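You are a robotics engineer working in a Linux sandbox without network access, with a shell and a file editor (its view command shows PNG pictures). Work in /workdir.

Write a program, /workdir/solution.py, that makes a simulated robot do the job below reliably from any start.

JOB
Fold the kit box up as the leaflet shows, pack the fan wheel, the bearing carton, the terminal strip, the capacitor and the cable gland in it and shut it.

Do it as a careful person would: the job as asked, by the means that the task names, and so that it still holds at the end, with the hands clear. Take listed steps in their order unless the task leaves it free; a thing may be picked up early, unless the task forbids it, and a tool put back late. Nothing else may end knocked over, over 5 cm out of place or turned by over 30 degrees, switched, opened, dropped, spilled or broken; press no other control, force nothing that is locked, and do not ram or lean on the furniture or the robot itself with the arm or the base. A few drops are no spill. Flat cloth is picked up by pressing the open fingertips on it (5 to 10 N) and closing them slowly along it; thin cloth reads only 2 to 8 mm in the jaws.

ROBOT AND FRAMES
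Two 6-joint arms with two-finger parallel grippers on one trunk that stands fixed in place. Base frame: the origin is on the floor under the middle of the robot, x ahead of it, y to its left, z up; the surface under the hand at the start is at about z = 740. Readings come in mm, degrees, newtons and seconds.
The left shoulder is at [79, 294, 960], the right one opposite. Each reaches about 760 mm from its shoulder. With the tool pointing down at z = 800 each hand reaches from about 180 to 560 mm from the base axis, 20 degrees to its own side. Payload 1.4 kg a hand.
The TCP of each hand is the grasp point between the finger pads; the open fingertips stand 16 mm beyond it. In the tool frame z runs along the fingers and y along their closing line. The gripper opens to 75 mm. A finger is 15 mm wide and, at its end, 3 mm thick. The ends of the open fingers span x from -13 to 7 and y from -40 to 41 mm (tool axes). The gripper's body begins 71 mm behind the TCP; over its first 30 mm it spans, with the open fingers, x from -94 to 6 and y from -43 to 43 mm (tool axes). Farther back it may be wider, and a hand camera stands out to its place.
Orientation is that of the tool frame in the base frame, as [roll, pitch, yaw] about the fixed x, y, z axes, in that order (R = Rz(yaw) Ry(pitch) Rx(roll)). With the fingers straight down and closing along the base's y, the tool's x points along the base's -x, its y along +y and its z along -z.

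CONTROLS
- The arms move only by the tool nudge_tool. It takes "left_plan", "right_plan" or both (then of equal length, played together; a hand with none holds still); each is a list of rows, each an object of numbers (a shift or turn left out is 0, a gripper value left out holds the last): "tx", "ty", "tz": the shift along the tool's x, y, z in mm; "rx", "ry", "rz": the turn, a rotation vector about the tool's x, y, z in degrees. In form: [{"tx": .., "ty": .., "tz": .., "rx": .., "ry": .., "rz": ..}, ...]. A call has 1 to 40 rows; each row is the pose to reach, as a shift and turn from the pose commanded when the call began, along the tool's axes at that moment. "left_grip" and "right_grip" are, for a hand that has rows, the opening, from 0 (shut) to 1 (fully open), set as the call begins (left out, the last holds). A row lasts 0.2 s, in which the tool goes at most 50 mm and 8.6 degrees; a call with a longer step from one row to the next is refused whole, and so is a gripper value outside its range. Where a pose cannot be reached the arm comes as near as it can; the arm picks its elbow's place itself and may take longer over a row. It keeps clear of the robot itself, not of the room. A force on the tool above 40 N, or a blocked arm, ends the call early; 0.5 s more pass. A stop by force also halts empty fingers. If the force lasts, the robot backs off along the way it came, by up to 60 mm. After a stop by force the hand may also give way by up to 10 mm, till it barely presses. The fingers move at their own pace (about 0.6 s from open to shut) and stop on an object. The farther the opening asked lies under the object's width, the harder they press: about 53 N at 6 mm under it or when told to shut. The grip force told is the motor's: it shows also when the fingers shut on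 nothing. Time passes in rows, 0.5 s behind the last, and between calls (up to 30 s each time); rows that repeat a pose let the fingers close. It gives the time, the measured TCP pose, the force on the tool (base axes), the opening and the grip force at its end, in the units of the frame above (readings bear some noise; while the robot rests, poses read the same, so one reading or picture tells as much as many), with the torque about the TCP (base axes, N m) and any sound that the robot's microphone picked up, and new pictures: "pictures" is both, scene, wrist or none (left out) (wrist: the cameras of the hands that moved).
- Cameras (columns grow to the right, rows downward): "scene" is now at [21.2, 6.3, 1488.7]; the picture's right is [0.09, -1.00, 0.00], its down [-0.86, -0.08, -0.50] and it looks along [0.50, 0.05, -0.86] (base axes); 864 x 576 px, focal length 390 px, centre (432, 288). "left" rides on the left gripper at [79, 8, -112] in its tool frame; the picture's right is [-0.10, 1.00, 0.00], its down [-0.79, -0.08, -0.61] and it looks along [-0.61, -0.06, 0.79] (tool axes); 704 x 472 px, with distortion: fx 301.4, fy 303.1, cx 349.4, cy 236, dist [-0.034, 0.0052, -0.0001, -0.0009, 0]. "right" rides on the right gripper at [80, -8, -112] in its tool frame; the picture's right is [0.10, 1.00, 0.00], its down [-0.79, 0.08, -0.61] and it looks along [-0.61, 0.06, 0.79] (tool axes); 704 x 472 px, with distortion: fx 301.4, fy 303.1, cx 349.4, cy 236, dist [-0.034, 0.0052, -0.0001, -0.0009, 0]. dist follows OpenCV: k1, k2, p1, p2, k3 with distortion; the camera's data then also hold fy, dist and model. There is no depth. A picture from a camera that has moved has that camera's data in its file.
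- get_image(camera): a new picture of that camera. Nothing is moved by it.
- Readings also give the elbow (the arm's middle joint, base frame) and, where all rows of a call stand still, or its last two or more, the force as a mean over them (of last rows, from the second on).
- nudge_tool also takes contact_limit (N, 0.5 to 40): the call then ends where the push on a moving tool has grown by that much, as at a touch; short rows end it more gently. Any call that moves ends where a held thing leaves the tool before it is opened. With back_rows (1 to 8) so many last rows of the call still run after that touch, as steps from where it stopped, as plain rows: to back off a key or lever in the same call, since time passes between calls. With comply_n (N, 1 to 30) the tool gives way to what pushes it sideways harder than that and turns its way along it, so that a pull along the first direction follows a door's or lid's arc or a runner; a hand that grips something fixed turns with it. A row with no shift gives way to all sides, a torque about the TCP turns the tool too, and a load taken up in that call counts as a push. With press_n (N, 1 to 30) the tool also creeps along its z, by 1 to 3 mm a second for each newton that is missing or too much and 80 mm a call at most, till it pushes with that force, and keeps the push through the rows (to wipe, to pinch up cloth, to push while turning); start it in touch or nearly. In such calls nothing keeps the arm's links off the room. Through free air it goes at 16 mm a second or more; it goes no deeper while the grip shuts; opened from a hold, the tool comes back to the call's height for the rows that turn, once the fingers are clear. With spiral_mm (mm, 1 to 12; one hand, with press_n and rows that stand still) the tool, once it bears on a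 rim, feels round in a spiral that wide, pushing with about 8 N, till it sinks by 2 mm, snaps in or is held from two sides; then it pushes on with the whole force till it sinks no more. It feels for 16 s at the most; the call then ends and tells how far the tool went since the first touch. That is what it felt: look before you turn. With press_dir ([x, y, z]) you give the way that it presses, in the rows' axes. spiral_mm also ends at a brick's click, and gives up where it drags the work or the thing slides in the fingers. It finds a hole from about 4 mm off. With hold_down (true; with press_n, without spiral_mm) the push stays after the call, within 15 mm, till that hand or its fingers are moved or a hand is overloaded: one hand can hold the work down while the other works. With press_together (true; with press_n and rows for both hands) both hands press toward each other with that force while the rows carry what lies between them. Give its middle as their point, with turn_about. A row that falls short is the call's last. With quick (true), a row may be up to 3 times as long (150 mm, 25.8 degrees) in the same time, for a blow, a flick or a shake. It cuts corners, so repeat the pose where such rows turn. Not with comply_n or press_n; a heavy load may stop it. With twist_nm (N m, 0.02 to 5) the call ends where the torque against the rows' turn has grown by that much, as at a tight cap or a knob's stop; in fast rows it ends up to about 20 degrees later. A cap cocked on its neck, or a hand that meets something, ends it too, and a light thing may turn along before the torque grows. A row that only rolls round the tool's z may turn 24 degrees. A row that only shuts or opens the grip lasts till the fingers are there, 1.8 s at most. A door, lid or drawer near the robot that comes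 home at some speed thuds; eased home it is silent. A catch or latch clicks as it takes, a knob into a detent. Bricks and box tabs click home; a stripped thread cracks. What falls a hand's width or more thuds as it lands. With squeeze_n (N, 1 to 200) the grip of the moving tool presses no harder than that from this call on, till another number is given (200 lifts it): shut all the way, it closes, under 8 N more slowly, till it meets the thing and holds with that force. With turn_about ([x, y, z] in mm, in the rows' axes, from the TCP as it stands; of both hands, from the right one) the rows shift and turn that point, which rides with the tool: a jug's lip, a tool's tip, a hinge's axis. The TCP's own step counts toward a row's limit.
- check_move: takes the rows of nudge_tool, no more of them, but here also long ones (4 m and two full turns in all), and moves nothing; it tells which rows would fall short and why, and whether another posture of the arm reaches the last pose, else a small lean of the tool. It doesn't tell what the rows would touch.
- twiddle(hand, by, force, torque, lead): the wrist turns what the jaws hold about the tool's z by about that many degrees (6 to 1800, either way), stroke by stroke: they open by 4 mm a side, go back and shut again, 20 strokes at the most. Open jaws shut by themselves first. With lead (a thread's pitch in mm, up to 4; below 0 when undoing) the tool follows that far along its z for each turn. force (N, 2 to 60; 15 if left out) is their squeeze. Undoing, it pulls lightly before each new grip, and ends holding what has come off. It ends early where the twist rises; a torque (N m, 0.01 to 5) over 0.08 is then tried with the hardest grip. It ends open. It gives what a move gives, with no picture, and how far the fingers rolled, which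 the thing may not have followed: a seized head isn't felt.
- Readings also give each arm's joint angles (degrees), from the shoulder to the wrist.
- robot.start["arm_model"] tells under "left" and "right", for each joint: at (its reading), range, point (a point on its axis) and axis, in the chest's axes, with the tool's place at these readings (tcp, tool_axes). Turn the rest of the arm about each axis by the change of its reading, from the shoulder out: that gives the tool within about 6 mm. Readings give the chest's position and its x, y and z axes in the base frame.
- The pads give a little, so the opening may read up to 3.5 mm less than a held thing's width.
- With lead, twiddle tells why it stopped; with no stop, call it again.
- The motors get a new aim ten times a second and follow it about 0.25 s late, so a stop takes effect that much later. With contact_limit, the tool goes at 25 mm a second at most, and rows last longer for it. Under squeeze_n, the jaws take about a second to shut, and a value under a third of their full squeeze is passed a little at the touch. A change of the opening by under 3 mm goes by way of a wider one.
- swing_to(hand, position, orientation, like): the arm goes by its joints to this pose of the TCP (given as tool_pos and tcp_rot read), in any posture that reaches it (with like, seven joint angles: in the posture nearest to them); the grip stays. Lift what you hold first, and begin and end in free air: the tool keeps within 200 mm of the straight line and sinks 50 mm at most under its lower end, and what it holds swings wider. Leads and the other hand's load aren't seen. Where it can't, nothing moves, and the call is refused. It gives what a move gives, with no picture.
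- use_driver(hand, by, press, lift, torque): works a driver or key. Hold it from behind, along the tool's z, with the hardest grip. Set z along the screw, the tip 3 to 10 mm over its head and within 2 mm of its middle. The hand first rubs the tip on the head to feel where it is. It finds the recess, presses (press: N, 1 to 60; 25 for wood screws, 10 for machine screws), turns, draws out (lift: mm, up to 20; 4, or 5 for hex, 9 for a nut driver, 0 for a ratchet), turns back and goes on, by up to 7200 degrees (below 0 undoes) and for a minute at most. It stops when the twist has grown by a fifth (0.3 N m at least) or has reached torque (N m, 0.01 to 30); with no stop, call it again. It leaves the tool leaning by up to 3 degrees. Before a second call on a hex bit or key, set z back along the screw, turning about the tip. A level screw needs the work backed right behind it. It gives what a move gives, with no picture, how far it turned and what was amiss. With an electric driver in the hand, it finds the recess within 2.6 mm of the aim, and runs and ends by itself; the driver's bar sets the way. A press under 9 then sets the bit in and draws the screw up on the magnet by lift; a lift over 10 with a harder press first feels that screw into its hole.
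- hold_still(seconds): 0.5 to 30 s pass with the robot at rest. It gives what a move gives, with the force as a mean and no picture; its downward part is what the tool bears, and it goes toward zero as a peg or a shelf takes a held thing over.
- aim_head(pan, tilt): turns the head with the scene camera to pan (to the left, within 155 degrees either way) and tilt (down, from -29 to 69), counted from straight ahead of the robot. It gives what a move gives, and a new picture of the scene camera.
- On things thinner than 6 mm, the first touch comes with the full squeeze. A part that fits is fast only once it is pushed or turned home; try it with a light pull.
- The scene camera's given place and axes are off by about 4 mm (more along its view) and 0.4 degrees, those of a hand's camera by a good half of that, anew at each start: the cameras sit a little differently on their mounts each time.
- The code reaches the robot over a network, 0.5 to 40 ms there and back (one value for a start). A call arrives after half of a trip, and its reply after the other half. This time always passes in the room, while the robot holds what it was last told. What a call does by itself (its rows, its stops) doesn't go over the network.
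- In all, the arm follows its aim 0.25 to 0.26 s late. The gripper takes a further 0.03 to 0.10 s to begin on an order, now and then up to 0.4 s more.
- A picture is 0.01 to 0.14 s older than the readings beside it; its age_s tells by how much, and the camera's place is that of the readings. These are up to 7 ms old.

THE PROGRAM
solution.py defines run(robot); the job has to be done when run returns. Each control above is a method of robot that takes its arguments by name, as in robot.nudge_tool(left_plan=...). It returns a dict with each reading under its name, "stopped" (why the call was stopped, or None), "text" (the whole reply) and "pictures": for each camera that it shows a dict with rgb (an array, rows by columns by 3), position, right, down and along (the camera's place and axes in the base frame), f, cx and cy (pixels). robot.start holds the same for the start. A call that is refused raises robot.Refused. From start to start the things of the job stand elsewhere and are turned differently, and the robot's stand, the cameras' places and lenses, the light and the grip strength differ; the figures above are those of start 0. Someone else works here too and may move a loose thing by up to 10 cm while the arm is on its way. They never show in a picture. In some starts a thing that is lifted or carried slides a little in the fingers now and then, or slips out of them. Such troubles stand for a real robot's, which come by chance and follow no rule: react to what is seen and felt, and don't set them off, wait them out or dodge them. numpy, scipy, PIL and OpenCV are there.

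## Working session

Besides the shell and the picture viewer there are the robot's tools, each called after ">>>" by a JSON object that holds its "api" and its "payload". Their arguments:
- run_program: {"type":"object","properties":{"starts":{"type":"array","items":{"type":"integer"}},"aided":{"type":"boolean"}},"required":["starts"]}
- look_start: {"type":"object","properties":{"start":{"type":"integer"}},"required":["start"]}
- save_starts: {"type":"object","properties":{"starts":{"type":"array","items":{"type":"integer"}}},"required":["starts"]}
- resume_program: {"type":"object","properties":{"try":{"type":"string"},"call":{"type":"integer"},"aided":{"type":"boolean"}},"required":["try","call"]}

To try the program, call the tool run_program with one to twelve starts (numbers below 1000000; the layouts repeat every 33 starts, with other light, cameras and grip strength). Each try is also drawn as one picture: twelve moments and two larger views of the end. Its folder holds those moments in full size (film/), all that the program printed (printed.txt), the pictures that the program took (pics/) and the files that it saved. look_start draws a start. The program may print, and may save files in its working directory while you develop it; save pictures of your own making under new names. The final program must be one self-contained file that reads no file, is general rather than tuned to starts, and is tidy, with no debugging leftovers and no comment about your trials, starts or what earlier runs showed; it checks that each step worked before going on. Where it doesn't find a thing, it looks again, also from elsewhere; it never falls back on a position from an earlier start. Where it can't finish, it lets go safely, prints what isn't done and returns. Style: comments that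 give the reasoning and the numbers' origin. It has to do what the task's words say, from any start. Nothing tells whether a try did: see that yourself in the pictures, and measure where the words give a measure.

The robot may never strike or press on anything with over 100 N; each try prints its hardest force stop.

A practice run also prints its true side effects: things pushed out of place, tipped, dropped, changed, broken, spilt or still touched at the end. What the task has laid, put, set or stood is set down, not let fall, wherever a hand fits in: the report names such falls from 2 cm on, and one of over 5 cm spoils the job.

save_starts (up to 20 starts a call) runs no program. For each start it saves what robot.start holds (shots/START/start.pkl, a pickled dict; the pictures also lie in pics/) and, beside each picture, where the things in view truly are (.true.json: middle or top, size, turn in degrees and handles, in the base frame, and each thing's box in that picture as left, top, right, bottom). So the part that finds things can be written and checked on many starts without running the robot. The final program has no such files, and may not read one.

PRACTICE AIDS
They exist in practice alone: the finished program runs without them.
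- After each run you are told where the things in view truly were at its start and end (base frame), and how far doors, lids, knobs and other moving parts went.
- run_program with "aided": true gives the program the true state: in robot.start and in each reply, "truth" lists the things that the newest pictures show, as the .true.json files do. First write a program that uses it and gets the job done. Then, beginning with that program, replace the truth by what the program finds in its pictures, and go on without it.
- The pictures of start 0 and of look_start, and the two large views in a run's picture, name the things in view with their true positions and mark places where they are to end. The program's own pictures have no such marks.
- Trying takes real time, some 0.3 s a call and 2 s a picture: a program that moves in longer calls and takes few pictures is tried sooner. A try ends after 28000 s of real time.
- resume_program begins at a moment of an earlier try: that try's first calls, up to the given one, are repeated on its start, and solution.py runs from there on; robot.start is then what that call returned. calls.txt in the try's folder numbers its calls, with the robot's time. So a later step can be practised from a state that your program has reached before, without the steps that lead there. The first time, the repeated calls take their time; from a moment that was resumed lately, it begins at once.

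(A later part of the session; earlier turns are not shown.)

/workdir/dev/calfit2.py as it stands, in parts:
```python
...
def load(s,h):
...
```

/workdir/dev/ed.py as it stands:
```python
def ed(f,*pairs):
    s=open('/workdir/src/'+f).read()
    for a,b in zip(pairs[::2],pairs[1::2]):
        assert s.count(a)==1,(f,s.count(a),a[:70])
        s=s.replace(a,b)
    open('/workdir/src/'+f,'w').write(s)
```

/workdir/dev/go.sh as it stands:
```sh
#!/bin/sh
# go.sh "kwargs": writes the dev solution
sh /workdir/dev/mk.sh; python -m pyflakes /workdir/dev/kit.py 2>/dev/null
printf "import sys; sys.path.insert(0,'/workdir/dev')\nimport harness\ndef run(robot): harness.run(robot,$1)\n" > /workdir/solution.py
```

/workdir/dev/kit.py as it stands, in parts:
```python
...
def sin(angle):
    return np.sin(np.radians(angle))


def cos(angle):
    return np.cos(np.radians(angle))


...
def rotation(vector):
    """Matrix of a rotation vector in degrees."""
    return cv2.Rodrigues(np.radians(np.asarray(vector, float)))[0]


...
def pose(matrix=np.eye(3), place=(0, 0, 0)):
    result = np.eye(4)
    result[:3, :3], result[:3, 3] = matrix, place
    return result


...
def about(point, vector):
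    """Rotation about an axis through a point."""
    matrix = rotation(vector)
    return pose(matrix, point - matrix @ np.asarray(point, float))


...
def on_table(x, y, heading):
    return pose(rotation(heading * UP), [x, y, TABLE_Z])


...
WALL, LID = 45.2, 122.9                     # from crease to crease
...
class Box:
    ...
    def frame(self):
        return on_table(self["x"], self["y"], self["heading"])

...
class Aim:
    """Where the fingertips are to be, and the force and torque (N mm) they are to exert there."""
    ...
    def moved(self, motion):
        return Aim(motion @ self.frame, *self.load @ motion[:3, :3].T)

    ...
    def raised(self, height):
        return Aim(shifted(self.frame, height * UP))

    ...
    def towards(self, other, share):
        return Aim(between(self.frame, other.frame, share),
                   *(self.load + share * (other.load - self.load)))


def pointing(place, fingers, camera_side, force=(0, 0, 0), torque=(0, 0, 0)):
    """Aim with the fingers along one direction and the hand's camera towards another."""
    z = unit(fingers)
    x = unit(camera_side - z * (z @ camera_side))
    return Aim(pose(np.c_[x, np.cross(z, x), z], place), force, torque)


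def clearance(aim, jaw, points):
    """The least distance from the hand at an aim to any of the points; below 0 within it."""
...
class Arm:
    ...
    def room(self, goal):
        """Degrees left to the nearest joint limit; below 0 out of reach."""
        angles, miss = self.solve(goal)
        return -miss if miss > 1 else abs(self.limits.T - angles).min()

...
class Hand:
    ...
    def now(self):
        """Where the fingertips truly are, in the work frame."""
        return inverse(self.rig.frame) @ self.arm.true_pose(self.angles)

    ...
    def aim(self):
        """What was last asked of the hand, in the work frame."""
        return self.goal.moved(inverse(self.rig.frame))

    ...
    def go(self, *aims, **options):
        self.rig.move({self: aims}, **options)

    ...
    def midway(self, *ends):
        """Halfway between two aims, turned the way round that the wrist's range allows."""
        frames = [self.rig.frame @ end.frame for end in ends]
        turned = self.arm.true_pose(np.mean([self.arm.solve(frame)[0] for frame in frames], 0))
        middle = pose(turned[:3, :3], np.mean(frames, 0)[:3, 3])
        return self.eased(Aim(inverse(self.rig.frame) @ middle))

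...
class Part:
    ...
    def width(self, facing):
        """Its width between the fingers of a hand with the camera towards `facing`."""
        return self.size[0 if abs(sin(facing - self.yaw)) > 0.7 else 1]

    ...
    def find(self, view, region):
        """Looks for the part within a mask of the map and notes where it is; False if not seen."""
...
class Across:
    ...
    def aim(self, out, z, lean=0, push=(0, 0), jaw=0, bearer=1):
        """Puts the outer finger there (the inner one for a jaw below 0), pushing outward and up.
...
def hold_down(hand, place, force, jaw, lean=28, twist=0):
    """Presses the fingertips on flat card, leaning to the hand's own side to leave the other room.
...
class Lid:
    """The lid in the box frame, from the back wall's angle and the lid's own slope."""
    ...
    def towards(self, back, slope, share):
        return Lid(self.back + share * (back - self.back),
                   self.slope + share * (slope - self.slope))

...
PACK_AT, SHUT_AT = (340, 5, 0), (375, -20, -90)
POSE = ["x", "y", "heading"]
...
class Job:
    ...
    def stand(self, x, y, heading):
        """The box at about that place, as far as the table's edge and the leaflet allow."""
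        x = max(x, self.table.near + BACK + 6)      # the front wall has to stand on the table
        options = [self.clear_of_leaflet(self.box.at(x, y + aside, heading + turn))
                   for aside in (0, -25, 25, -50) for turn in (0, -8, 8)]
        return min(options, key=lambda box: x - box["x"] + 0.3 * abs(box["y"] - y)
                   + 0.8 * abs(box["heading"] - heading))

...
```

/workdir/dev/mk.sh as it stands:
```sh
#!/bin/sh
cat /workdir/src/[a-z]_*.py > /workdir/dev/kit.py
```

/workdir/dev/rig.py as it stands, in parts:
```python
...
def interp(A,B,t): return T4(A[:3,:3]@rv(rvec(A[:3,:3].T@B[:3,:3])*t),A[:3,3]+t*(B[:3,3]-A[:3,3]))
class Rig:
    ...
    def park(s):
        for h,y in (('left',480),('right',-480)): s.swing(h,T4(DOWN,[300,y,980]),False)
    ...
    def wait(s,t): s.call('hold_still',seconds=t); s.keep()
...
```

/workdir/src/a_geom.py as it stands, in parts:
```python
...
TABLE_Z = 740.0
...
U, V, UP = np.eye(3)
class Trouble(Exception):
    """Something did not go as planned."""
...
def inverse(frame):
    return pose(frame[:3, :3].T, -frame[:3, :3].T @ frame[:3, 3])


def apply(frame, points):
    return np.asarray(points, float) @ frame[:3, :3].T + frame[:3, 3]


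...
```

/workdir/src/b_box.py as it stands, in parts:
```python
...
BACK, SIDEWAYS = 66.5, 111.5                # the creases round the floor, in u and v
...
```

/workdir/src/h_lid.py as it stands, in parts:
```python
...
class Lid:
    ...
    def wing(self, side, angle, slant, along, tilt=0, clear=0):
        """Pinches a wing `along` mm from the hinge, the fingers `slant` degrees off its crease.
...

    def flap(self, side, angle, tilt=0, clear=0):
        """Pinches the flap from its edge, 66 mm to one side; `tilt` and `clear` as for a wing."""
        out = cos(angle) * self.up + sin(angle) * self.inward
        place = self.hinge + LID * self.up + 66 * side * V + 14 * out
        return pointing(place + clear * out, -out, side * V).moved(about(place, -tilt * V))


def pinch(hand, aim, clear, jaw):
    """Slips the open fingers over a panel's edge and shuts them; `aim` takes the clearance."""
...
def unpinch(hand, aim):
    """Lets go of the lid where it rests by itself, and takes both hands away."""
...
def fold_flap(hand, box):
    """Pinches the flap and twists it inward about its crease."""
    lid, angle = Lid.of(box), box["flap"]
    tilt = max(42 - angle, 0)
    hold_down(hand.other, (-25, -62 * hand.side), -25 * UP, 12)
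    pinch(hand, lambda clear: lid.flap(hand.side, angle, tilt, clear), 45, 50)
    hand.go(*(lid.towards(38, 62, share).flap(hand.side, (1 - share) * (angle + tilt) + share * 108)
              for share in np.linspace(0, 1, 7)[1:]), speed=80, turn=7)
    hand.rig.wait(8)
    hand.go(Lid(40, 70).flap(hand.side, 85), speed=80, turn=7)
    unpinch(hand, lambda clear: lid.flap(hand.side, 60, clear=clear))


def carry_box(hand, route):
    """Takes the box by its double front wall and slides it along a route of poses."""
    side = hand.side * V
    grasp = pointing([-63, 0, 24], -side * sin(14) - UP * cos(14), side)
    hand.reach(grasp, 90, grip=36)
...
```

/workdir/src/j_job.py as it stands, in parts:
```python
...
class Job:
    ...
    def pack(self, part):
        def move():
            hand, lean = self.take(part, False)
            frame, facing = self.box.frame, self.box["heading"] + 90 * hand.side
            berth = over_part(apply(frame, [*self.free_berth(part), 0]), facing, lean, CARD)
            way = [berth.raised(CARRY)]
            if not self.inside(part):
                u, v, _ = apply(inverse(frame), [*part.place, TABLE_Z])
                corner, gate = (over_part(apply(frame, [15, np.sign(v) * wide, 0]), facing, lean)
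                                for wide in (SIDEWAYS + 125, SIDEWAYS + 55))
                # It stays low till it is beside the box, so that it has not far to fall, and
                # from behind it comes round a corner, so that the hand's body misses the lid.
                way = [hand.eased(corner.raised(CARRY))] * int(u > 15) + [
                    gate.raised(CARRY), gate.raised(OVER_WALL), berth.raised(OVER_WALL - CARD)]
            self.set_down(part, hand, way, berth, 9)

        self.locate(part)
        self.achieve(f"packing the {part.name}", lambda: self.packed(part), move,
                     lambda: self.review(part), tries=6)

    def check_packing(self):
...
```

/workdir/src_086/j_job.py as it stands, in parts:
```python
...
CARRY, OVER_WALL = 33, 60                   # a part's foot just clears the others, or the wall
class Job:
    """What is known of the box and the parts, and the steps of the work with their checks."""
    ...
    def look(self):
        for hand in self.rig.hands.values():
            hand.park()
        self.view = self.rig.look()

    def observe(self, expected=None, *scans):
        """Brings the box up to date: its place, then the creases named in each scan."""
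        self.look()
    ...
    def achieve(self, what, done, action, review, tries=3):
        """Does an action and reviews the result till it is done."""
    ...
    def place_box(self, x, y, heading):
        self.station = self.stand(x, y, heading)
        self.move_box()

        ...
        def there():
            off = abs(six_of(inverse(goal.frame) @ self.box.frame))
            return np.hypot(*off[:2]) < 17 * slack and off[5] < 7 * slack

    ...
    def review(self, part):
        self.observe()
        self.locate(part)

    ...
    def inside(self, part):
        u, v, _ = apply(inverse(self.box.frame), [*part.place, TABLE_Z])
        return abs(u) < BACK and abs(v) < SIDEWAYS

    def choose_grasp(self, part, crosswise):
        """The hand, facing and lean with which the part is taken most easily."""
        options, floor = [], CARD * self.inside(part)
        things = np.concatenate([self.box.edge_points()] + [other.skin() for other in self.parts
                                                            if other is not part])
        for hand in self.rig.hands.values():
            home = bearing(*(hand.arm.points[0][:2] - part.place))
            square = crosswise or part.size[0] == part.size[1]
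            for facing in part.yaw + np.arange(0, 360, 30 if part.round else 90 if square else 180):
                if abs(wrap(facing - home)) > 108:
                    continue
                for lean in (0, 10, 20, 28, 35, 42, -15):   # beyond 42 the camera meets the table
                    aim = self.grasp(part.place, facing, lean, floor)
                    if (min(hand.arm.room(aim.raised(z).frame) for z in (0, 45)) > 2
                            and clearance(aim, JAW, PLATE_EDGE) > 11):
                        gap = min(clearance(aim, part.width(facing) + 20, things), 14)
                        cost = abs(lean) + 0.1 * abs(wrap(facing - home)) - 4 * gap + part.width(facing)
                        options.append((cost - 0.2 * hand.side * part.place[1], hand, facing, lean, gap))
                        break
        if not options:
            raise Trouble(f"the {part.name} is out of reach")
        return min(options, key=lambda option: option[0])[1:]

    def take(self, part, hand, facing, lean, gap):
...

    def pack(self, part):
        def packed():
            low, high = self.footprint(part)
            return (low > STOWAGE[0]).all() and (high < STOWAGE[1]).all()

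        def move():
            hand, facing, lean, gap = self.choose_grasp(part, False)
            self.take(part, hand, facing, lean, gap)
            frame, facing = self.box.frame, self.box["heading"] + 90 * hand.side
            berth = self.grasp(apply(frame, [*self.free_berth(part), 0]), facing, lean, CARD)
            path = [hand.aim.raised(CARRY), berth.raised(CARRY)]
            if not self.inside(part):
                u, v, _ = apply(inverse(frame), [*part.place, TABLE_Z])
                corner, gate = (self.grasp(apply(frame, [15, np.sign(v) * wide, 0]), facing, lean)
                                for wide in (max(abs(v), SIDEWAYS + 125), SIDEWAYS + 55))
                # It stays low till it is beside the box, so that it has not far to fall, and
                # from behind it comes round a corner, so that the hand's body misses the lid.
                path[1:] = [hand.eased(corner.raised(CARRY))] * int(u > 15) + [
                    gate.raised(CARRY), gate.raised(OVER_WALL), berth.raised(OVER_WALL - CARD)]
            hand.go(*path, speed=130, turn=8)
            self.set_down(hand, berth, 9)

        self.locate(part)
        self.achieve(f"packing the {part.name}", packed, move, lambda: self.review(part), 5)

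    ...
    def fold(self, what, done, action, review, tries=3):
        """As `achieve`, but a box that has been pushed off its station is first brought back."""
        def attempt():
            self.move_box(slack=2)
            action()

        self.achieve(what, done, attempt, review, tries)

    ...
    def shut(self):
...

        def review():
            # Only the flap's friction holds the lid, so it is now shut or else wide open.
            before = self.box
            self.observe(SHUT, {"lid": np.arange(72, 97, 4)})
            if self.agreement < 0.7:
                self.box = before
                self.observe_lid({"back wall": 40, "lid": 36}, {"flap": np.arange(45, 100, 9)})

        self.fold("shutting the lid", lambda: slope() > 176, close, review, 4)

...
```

```bash
cd /workdir; cat > /tmp/f.py <<'E'
import sys,pickle,glob; sys.path.insert(0,'dev')
import numpy as np, kit
from kit import *
arms=[]
for r in ('104_start56','104_start62','104_start55','102_start22','102_start23','104_start53'):
    f=sorted(glob.glob(f'/workdir/runs/{r}/job*.pkl'),key=lambda p:int(p.split('job')[-1][:-4]))[5]
    i,job=pickle.load(open(f,'rb')); job.right.arm.limits[2,0]=20; arms.append(job.right.arm); print(r,round(job.table.near),job.right.arm.errors[10:13].round(),[round(job.stand(*PACK_AT)[k]) for k in POSE])
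def flap(l,side,angle,tilt,clear,off=66,roll=0):
    out = cos(angle) * l.up + sin(angle) * l.inward
    place = l.hinge + LID * l.up + off * side * V + 14 * out
    a=pointing(place + clear * out, -out, side * V).moved(about(place, -tilt * V))
    return Aim(a.frame@pose(rotation(np.array([0,roll,0.]))))
for at in ((340,5,0),(370,20,3),(385,10,0),(395,20,5),(385,-40,0)):
  for lid in (Lid(26,60),Lid(39,68)):
    F=on_table(*at)
    print(at,lid.slope,' | '.join(' '.join('%3.0f'%min(a.room(F@flap(lid,-1,0,42,c,off,roll).frame) for a in arms) for c in (45,28,0)) for off,roll in ((66,0),(74,0),(66,-10),(66,-20),(66,10))))
E
OMP_NUM_THREADS=1 python /tmp/f.py; OMP_NUM_THREADS=1 timeout 500 python dev/margins.py 104_start56,104_start62,104_start53,22 raise,wingL,wingR,flap,carry2 "[(0,0,0),(30,0,0),(30,15,3),(30,-15,-3),(45,0,0),(55,0,0)]"
```

```text
104_start56 302 [-11.  -6.   0.] [374, 5, 0]
104_start62 310 [-5. -7.  6.] [382, 5, 0]
104_start55 196 [27. -2. -1.] [309, -45, 0]
[(0, 0, 0), (30, 0, 0), (30, 15, 3), (30, -15, -3), (45, 0, 0), (55, 0, 0)]
raise     23/25 r2   24/25 r4   24/25 r4   22/25 r3   21/24 r3   18/24 r3 ('raise_lid', 1528)
wingL     10/12 l5   14/15 l5   12/13 l5   16/17 l5   16/17 l5   17/17 l5 ('fold_wing', 1550)
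wingR      7/9  r5   11/13 r5    4/10 r3    9/11 r5    5/11 r3    0/7  r3 ('fold_wing', 1550)
flap      20/21 r3   14/16 r3    5/11 r2   17/19 r3    5/11 r2   -2/0  r2 ('fold_flap', 1561)
carry2    32/33 r3   32/33 r3   32/33 r3   32/33 r3   32/33 r3   32/33 r3 ('carry_box', 1580)Traceback (most recent call last):
  File "/tmp/f.py", line 7, in <module>
    i,job=pickle.load(open(f,'rb')); job.right.arm.limits[2,0]=20; arms.append(job.right.arm); print(r,round(job.table.near),job.right.arm.errors[10:13].round(),[round(job.stand(*PACK_AT)[k]) for k in POSE])
                                                                                                             ^^^^^^^^^^^^^^
AttributeError: 'Table' object has no attribute 'near'
```

```bash
cd /workdir; sed -i "s/; print(r,round(job.table.near).*$//" /tmp/f.py; OMP_NUM_THREADS=1 python /tmp/f.py; tail -26 runs/109_start89/calls.txt | tr '\n' ';'
```

```text
(340, 5, 0) 60  -8  -8  -2 |  -7  -4   2 |  10  14  20 |  22  26  31 | -22 -20 -19
(340, 5, 0) 68  19  22  26 |  20  23  28 |  30  33  37 |  39  41  46 |   3   7  12
(370, 20, 3) 60 -49 -55 -55 | -46 -52 -51 | -41 -46 -56 | -42  -4   0 | -48 -52 -62
(370, 20, 3) 68   0   4   9 |   8  12  15 |  22  24  29 |  32  34  39 | -19 -24 -36
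(385, 10, 0) 60 -51 -57 -57 | -47 -53 -54 | -43 -49 -59 |  -7  -5  -2 | -51 -54 -64
(385, 10, 0) 68  -3  -1   3 |   1   7  11 |  21  24  28 |  31  34  38 | -22 -27 -39
(395, 20, 5) 60 -73 -78 -89 | -69 -75 -85 | -65 -69 -79 | -64 -19 -69 | -72 -77 -86
(395, 20, 5) 68 -43 -50 -10 | -39  -9  -8 |   0   4   8 |  24  25  27 | -49 -57 -60
(385, -40, 0) 60 -23 -27 -37 | -20 -24 -34 | -16  -4  -1 |  11  15  21 | -30 -32 -43
(385, -40, 0) 68  17  20  24 |  19  21  26 |  27  30  34 |  34  37  41 |   1   5  10
362 611.4 s swing_to;363 611.4 s get_image;364 613.4 s swing_to;365 614.6 s nudge_tool;366 617.1 s nudge_tool;367 618.0 s swing_to;368 619.6 s nudge_tool;369 621.3 s nudge_tool;370 622.8 s swing_to;371 622.8 s get_image;372 625.0 s swing_to;373 626.1 s nudge_tool;374 628.6 s nudge_tool;375 629.5 s swing_to;376 630.4 s nudge_tool;377 632.1 s nudge_tool;378 633.6 s swing_to;379 633.6 s get_image;380 636.3 s swing_to;381 637.4 s nudge_tool;382 639.9 s nudge_tool;383 640.8 s swing_to;384 642.1 s nudge_tool;385 643.8 s nudge_tool;386 645.3 s swing_to;387 645.3 s get_image;
```

```bash
cd /workdir; cat >> /tmp/f.py <<'E'
print()
for at in ((300,-45,0),(300,10,0),(340,5,0),(370,20,3),(385,10,0),(395,20,5)):
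  for lid in (Lid(26,60),Lid(29,65),Lid(44,78)):
    F=on_table(*at)
    def way(roll): return [flap(lid,-1,0,42,45,66,roll),flap(lid,-1,0,42,0,66,roll),flap(lid.towards(38,62,.5),-1,75,0,0,66,roll),flap(Lid(38,62),-1,108,0,0,66,roll),flap(Lid(40,70),-1,85,0,0,66,roll),flap(lid,-1,60,0,60,66,roll)]
    print(at,lid.slope,' | '.join(' '.join('%3.0f'%min(a.room(F@w.frame) for a in arms[:4]) for w in way(roll)) for roll in (0,-20,-28)))
E
OMP_NUM_THREADS=1 python /tmp/f.py | tail -18
```

```text
(300, -45, 0) 60  17  26  51  11  34  46 |  32  40  37  -8  19  53 |  37  45  33 -14  15  50
(300, -45, 0) 65  26  34  48  11  34  52 |  40  48  34  -8  19  49 |  45  48  30 -14  15  45
(300, -45, 0) 78  43  51  41  11  34  47 |  54  51  27  -8  19  32 |  50  47  23 -14  15  27
(300, 10, 0) 60   9  18  54  22  37  40 |  30  39  45   2  29  59 |  37  45  40  -5  24  56
(300, 10, 0) 65  19  27  51  22  37  47 |  39  47  43   2  29  57 |  45  53  38  -5  24  51
(300, 10, 0) 78  38  45  45  22  37  46 |  57  59  36   2  29  41 |  56  54  31  -5  24  35
(340, 5, 0) 60  -8   1  56  21  41  39 |  24  32  50   5  34  55 |  31  39  47   0  30  53
(340, 5, 0) 65  13  21  54  21  41  47 |  34  42  49   5  34  56 |  41  48  44   0  30  53
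(340, 5, 0) 78  37  44  48  21  41  49 |  56  56  41   5  34  44 |  55  53  37   0  30  39
(370, 20, 3) 60 -49 -50  55  24  46  35 |  -3   9  48  10  41  52 |  16  24  45   6  37  50
(370, 20, 3) 65 -25  -6  55  24  46  45 |  26  33  47  10  41  52 |  33  40  45   6  37  50
(370, 20, 3) 78  34  41  52  24  46  53 |  53  52  46  10  41  50 |  51  50  43   6  37  46
(385, 10, 0) 60 -51 -53  56  25  45  34 |  -4   7  48  10  42  53 |  15  24  46   6  37  51
(385, 10, 0) 65 -27  -7  56  25  45  44 |  25  33  48  10  42  53 |  33  40  45   6  37  51
(385, 10, 0) 78  34  40  51  25  45  52 |  53  53  46  10  42  51 |  52  51  44   6  37  46
(395, 20, 5) 60 -73 -89  52  25  45  31 | -18 -69  45  13  39  49 | -11  -6  43  10  37  47
(395, 20, 5) 65 -48 -66  51  25  45  43 |   4  13  44  13  39  49 |  21  25  42  10  37  47
(395, 20, 5) 78  32  38  50  25  45  56 |  50  49  43  13  39  49 |  48  47  41  10  37  46
```

```bash
cd /workdir; cp -r src src_109; python - <<'E'
import sys; sys.path.insert(0,'dev')
from ed import ed
ed('h_lid.py','''    def flap(self, side, angle, tilt=0, clear=0):
        """Pinches the flap from its edge, 66 mm to one side; `tilt` and `clear` as for a wing."""
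        out = cos(angle) * self.up + sin(angle) * self.inward
        place = self.hinge + LID * self.up + 66 * side * V + 14 * out
        return pointing(place + clear * out, -out, side * V).moved(about(place, -tilt * V))
''','''    def flap(self, side, angle, slant, tilt=0, clear=0):
        """Pinches the flap from its edge, 66 mm to one side; the rest is as for a wing."""
        out = cos(angle) * self.up + sin(angle) * self.inward
        place = self.hinge + LID * self.up + 66 * side * V + 14 * out
        behind = cos(slant) * side * V + sin(slant) * out
        return pointing(place + clear * behind, -behind, side * V).moved(about(place, -tilt * V))
''','''    tilt = max(42 - angle, 0)
    hold_down(hand.other, (-25, -62 * hand.side), -25 * UP, 12)
    pinch(hand, lambda clear: lid.flap(hand.side, angle, tilt, clear), 45, 50)
    hand.go(*(lid.towards(38, 62, share).flap(hand.side, (1 - share) * (angle + tilt) + share * 108)
              for share in np.linspace(0, 1, 7)[1:]), speed=80, turn=7)
    hand.rig.wait(8)
    hand.go(Lid(40, 70).flap(hand.side, 85), speed=80, turn=7)
    unpinch(hand, lambda clear: lid.flap(hand.side, 60, clear=clear))
''','''    tilt = max(42 - angle, 0)
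    slant = np.interp(box["x"], [320, 385], [90, 64])       # far out, the arm is short otherwise

    def held(on, angle, tilt=0, clear=0):
        return on.flap(hand.side, angle, slant, tilt, clear)

    hold_down(hand.other, (-25, -62 * hand.side), -25 * UP, 12)
    pinch(hand, lambda clear: held(lid, angle, tilt, clear), 45, 50)
    hand.go(*(held(lid.towards(38, 62, share), (1 - share) * (angle + tilt) + share * 108)
              for share in np.linspace(0, 1, 7)[1:]), speed=80, turn=7)
    hand.rig.wait(8)
    hand.go(held(Lid(40, 70), 85), speed=80, turn=7)
    unpinch(hand, lambda clear: held(lid, 60, clear=clear))
''')
ed('j_job.py','''                    gap = min(clearance(aim, part.width(facing) + 20, things), 14)
''','''                    # Nothing else may lie between the fingers, or it would be carried along.
                    gap = min(14, *(clearance(aim, part.width(facing) + play, things)
                                    for play in (0, 20)))
''','''    def pack(self, part):
        def move():
            hand, lean = self.take(part, False)
            frame, facing = self.box.frame, self.box["heading"] + 90 * hand.side
''','''    def pack(self, part):
        def move():
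            frame = self.box.frame
            u, v, _ = apply(inverse(frame), [*part.place, TABLE_Z])
            space = abs(v) - SIDEWAYS - part.radius
            if abs(v) > SIDEWAYS and space < 18 and abs(u) < BACK + 45:
                # It has fallen so near to a wall that the box must make room for the fingers.
                self.place_box(PACK_AT[0], self.box["y"] - np.sign(v) * (50 - space), 0)
                return
            hand, lean = self.take(part, False)
            facing = self.box["heading"] + 90 * hand.side
''','''                u, v, _ = apply(inverse(frame), [*part.place, TABLE_Z])
                corner, gate''','''                corner, gate''','''        self.achieve(f"packing the {part.name}", lambda: self.packed(part), move,
                     lambda: self.review(part), tries=6)
''','''        self.fold(f"packing the {part.name}", lambda: self.packed(part), move,
                  lambda: self.review(part), tries=7)
''')
E
sh dev/mk.sh; python dev/lint.py; sed -n '/def free_berth/,/def check_packing/p' src/j_job.py
```

```text
attrs never read set()
    def free_berth(self, part):
        """The part's berth, moved as far as the parts in the box make it needful."""
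        spots = np.mgrid[-30:45:2, -84:85:2].reshape(2, -1).T
        half = part.size[1::-1] / 2
        low, high = np.array(STOWAGE)
        gap = np.minimum(spots - half - low, high - half - spots).min(1)
        for other in self.parts:
            if other is not part and self.inside(other):
                low, high = self.footprint(other)
                apart = np.maximum(low - spots, spots - high) - half - [8, 0]   # 8 for a finger
                gap = np.minimum(gap, apart.max(1))
        cost = np.linalg.norm(spots - part.berth, axis=1) + 20 * np.maximum(6 - gap, 0)
        return spots[cost.argmin()]

    def packed(self, part):
        low, high = self.footprint(part)
        return (low > STOWAGE[0]).all() and (high < STOWAGE[1]).all()

    def pack(self, part):
        def move():
            frame = self.box.frame
            u, v, _ = apply(inverse(frame), [*part.place, TABLE_Z])
            space = abs(v) - SIDEWAYS - part.radius
            if abs(v) > SIDEWAYS and space < 18 and abs(u) < BACK + 45:
                # It has fallen so near to a wall that the box must make room for the fingers.
                self.place_box(PACK_AT[0], self.box["y"] - np.sign(v) * (50 - space), 0)
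                return
            hand, lean = self.take(part, False)
            facing = self.box["heading"] + 90 * hand.side
            berth = over_part(apply(frame, [*self.free_berth(part), 0]), facing, lean, CARD)
            way = [berth.raised(CARRY)]
            if not self.inside(part):
                corner, gate = (over_part(apply(frame, [15, np.sign(v) * wide, 0]), facing, lean)
                                for wide in (SIDEWAYS + 125, SIDEWAYS + 55))
                # It stays low till it is beside the box, so that it has not far to fall, and
                # from behind it comes round a corner, so that the hand's body misses the lid.
                way = [hand.eased(corner.raised(CARRY))] * int(u > 15) + [
                    gate.raised(CARRY), gate.raised(OVER_WALL), berth.raised(OVER_WALL - CARD)]
            self.set_down(part, hand, way, berth, 9)

        self.locate(part)
        self.fold(f"packing the {part.name}", lambda: self.packed(part), move,
                  lambda: self.review(part), tries=7)

    def check_packing(self):
```

```bash
cd /workdir; python - <<'E'
import sys; sys.path.insert(0,'dev')
from ed import ed
ed('j_job.py','''            hand.park()
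        raise Trouble(f"the {part.name} is not to be seen")
''','''            hand.park()
        if not (self.locked and self.inside(part)):
            raise Trouble(f"the {part.name} is not to be seen")
        print(f"The {part.name} went into the box and lies nowhere else, but is hidden there.")
''','''        self.locate(part)
        self.fold(f"packing the {part.name}", lambda: self.packed(part), move,
                  lambda: self.review(part), tries=7)
''','''        def review():
            self.review(part)
            for earlier in self.parts[:self.parts.index(part)]:
                earlier.find(self.view, self.table.wide)

        self.locate(part)
        self.fold(f"packing the {part.name}", lambda: self.packed(part), move, review, tries=7,
                  passable=lambda: self.inside(part))
''')
E
cat >> dev/harness.py <<'E'
def drops(job):
    """practice only: lets two parts go on their way over the wall"""
    rng=np.random.default_rng(int(abs(job.left.read_pose).sum()*1000)); S=Job.set_down; log=job.rig.robot.log
    plan={job.parts[i].name:rng.choice([132,122,112,102,90,70,50]) for i in (rng.integers(4),4)}
    def sd(part,hand,way,aim,opening):
        if opening==9 and len(way)>1 and part.name in plan:
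            v=plan.pop(part.name); vb=abs(apply(inverse(job.box.frame),way[-1].frame[:3,3])[1]); lifted=hand.aim.raised(CARRY)
            hand.go(lifted,hand.midway(lifted,way[0]),*way[:-1],way[-2].towards(way[-1],min(1,(166.5-v)/(166.5-vb))),speed=130,turn=8)
            hand.go(hand.aim,grip=min(75,hand.jaw+6)); part.place=hand.now[:2,3]; raise Trouble('let go at %d'%v)
        S(part,hand,way,aim,opening)
    job.set_down=sd
    L=Job.locate
    def locate(self,part):
        L(self,part); T={t['name']:t for t in self.rig.robot.truth or []}.get(part.name)
        f=lambda p: apply(inverse(self.box.frame),p).round().astype(int)
        log.write('  PART %s %s yaw%.0f true %s\n'%(part.name,f([*part.place,TABLE_Z])[:2],part.yaw,T and (f(T['centre']),T.get('yaw'))))
    Job.locate=locate
E
sh dev/go.sh "film=(),patch=harness.drops"; python dev/lint.py; (HH=0 OMP_NUM_THREADS=1 timeout 280 python dev/full.py 104 62 | head -20 | cut -c1-200) & (HH=0 OMP_NUM_THREADS=1 timeout 280 python dev/full.py 104 55 | head -20 | cut -c1-200); wait
```

```text
attrs never read set()
55 [311, -55, 0]
  fold up the left side: 20l3@start_side1287 x211 hh-5  
  fold up the right side: 39r3@let_go1813 x211 hh-7  
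  raise the back wall and the lid: 18r2@raise_lid1529 x256 hh41  park[l [50, 0] 16>31/17]
  fold in the left wing: 13l5@fold_wing1551 x259 hh-3  
  fold in the right wing: 9r5@fold_wing1551 x259 hh-21  
  pack the cable gland: 18r3@set_down1987 x242 hh332  park[r [50, 0] 8>32/17]
  turn the lid to the right hand: 27l3@seat_tabs1414 x208 hh336  park[r [100, 0] -7>22/17]
  shut the lid: 17r4@together1610 x275 hh72  park[r [0, 100] -7>-4/-5]
62 [382, -5, 0]
  fold in the left wing: 16l5@fold_wing1551 x302 hh-14  
  fold in the right wing: 15r5@fold_wing1551 x302 hh-13  
  turn the lid to the right hand: 23l3@seat_tabs1414 x231 hh334  park[r [100, 0] -7>22/17]
  shut the lid: 14l3@together1610 x283 hh77  park[r [0, 100] -7>-4/-5]
```

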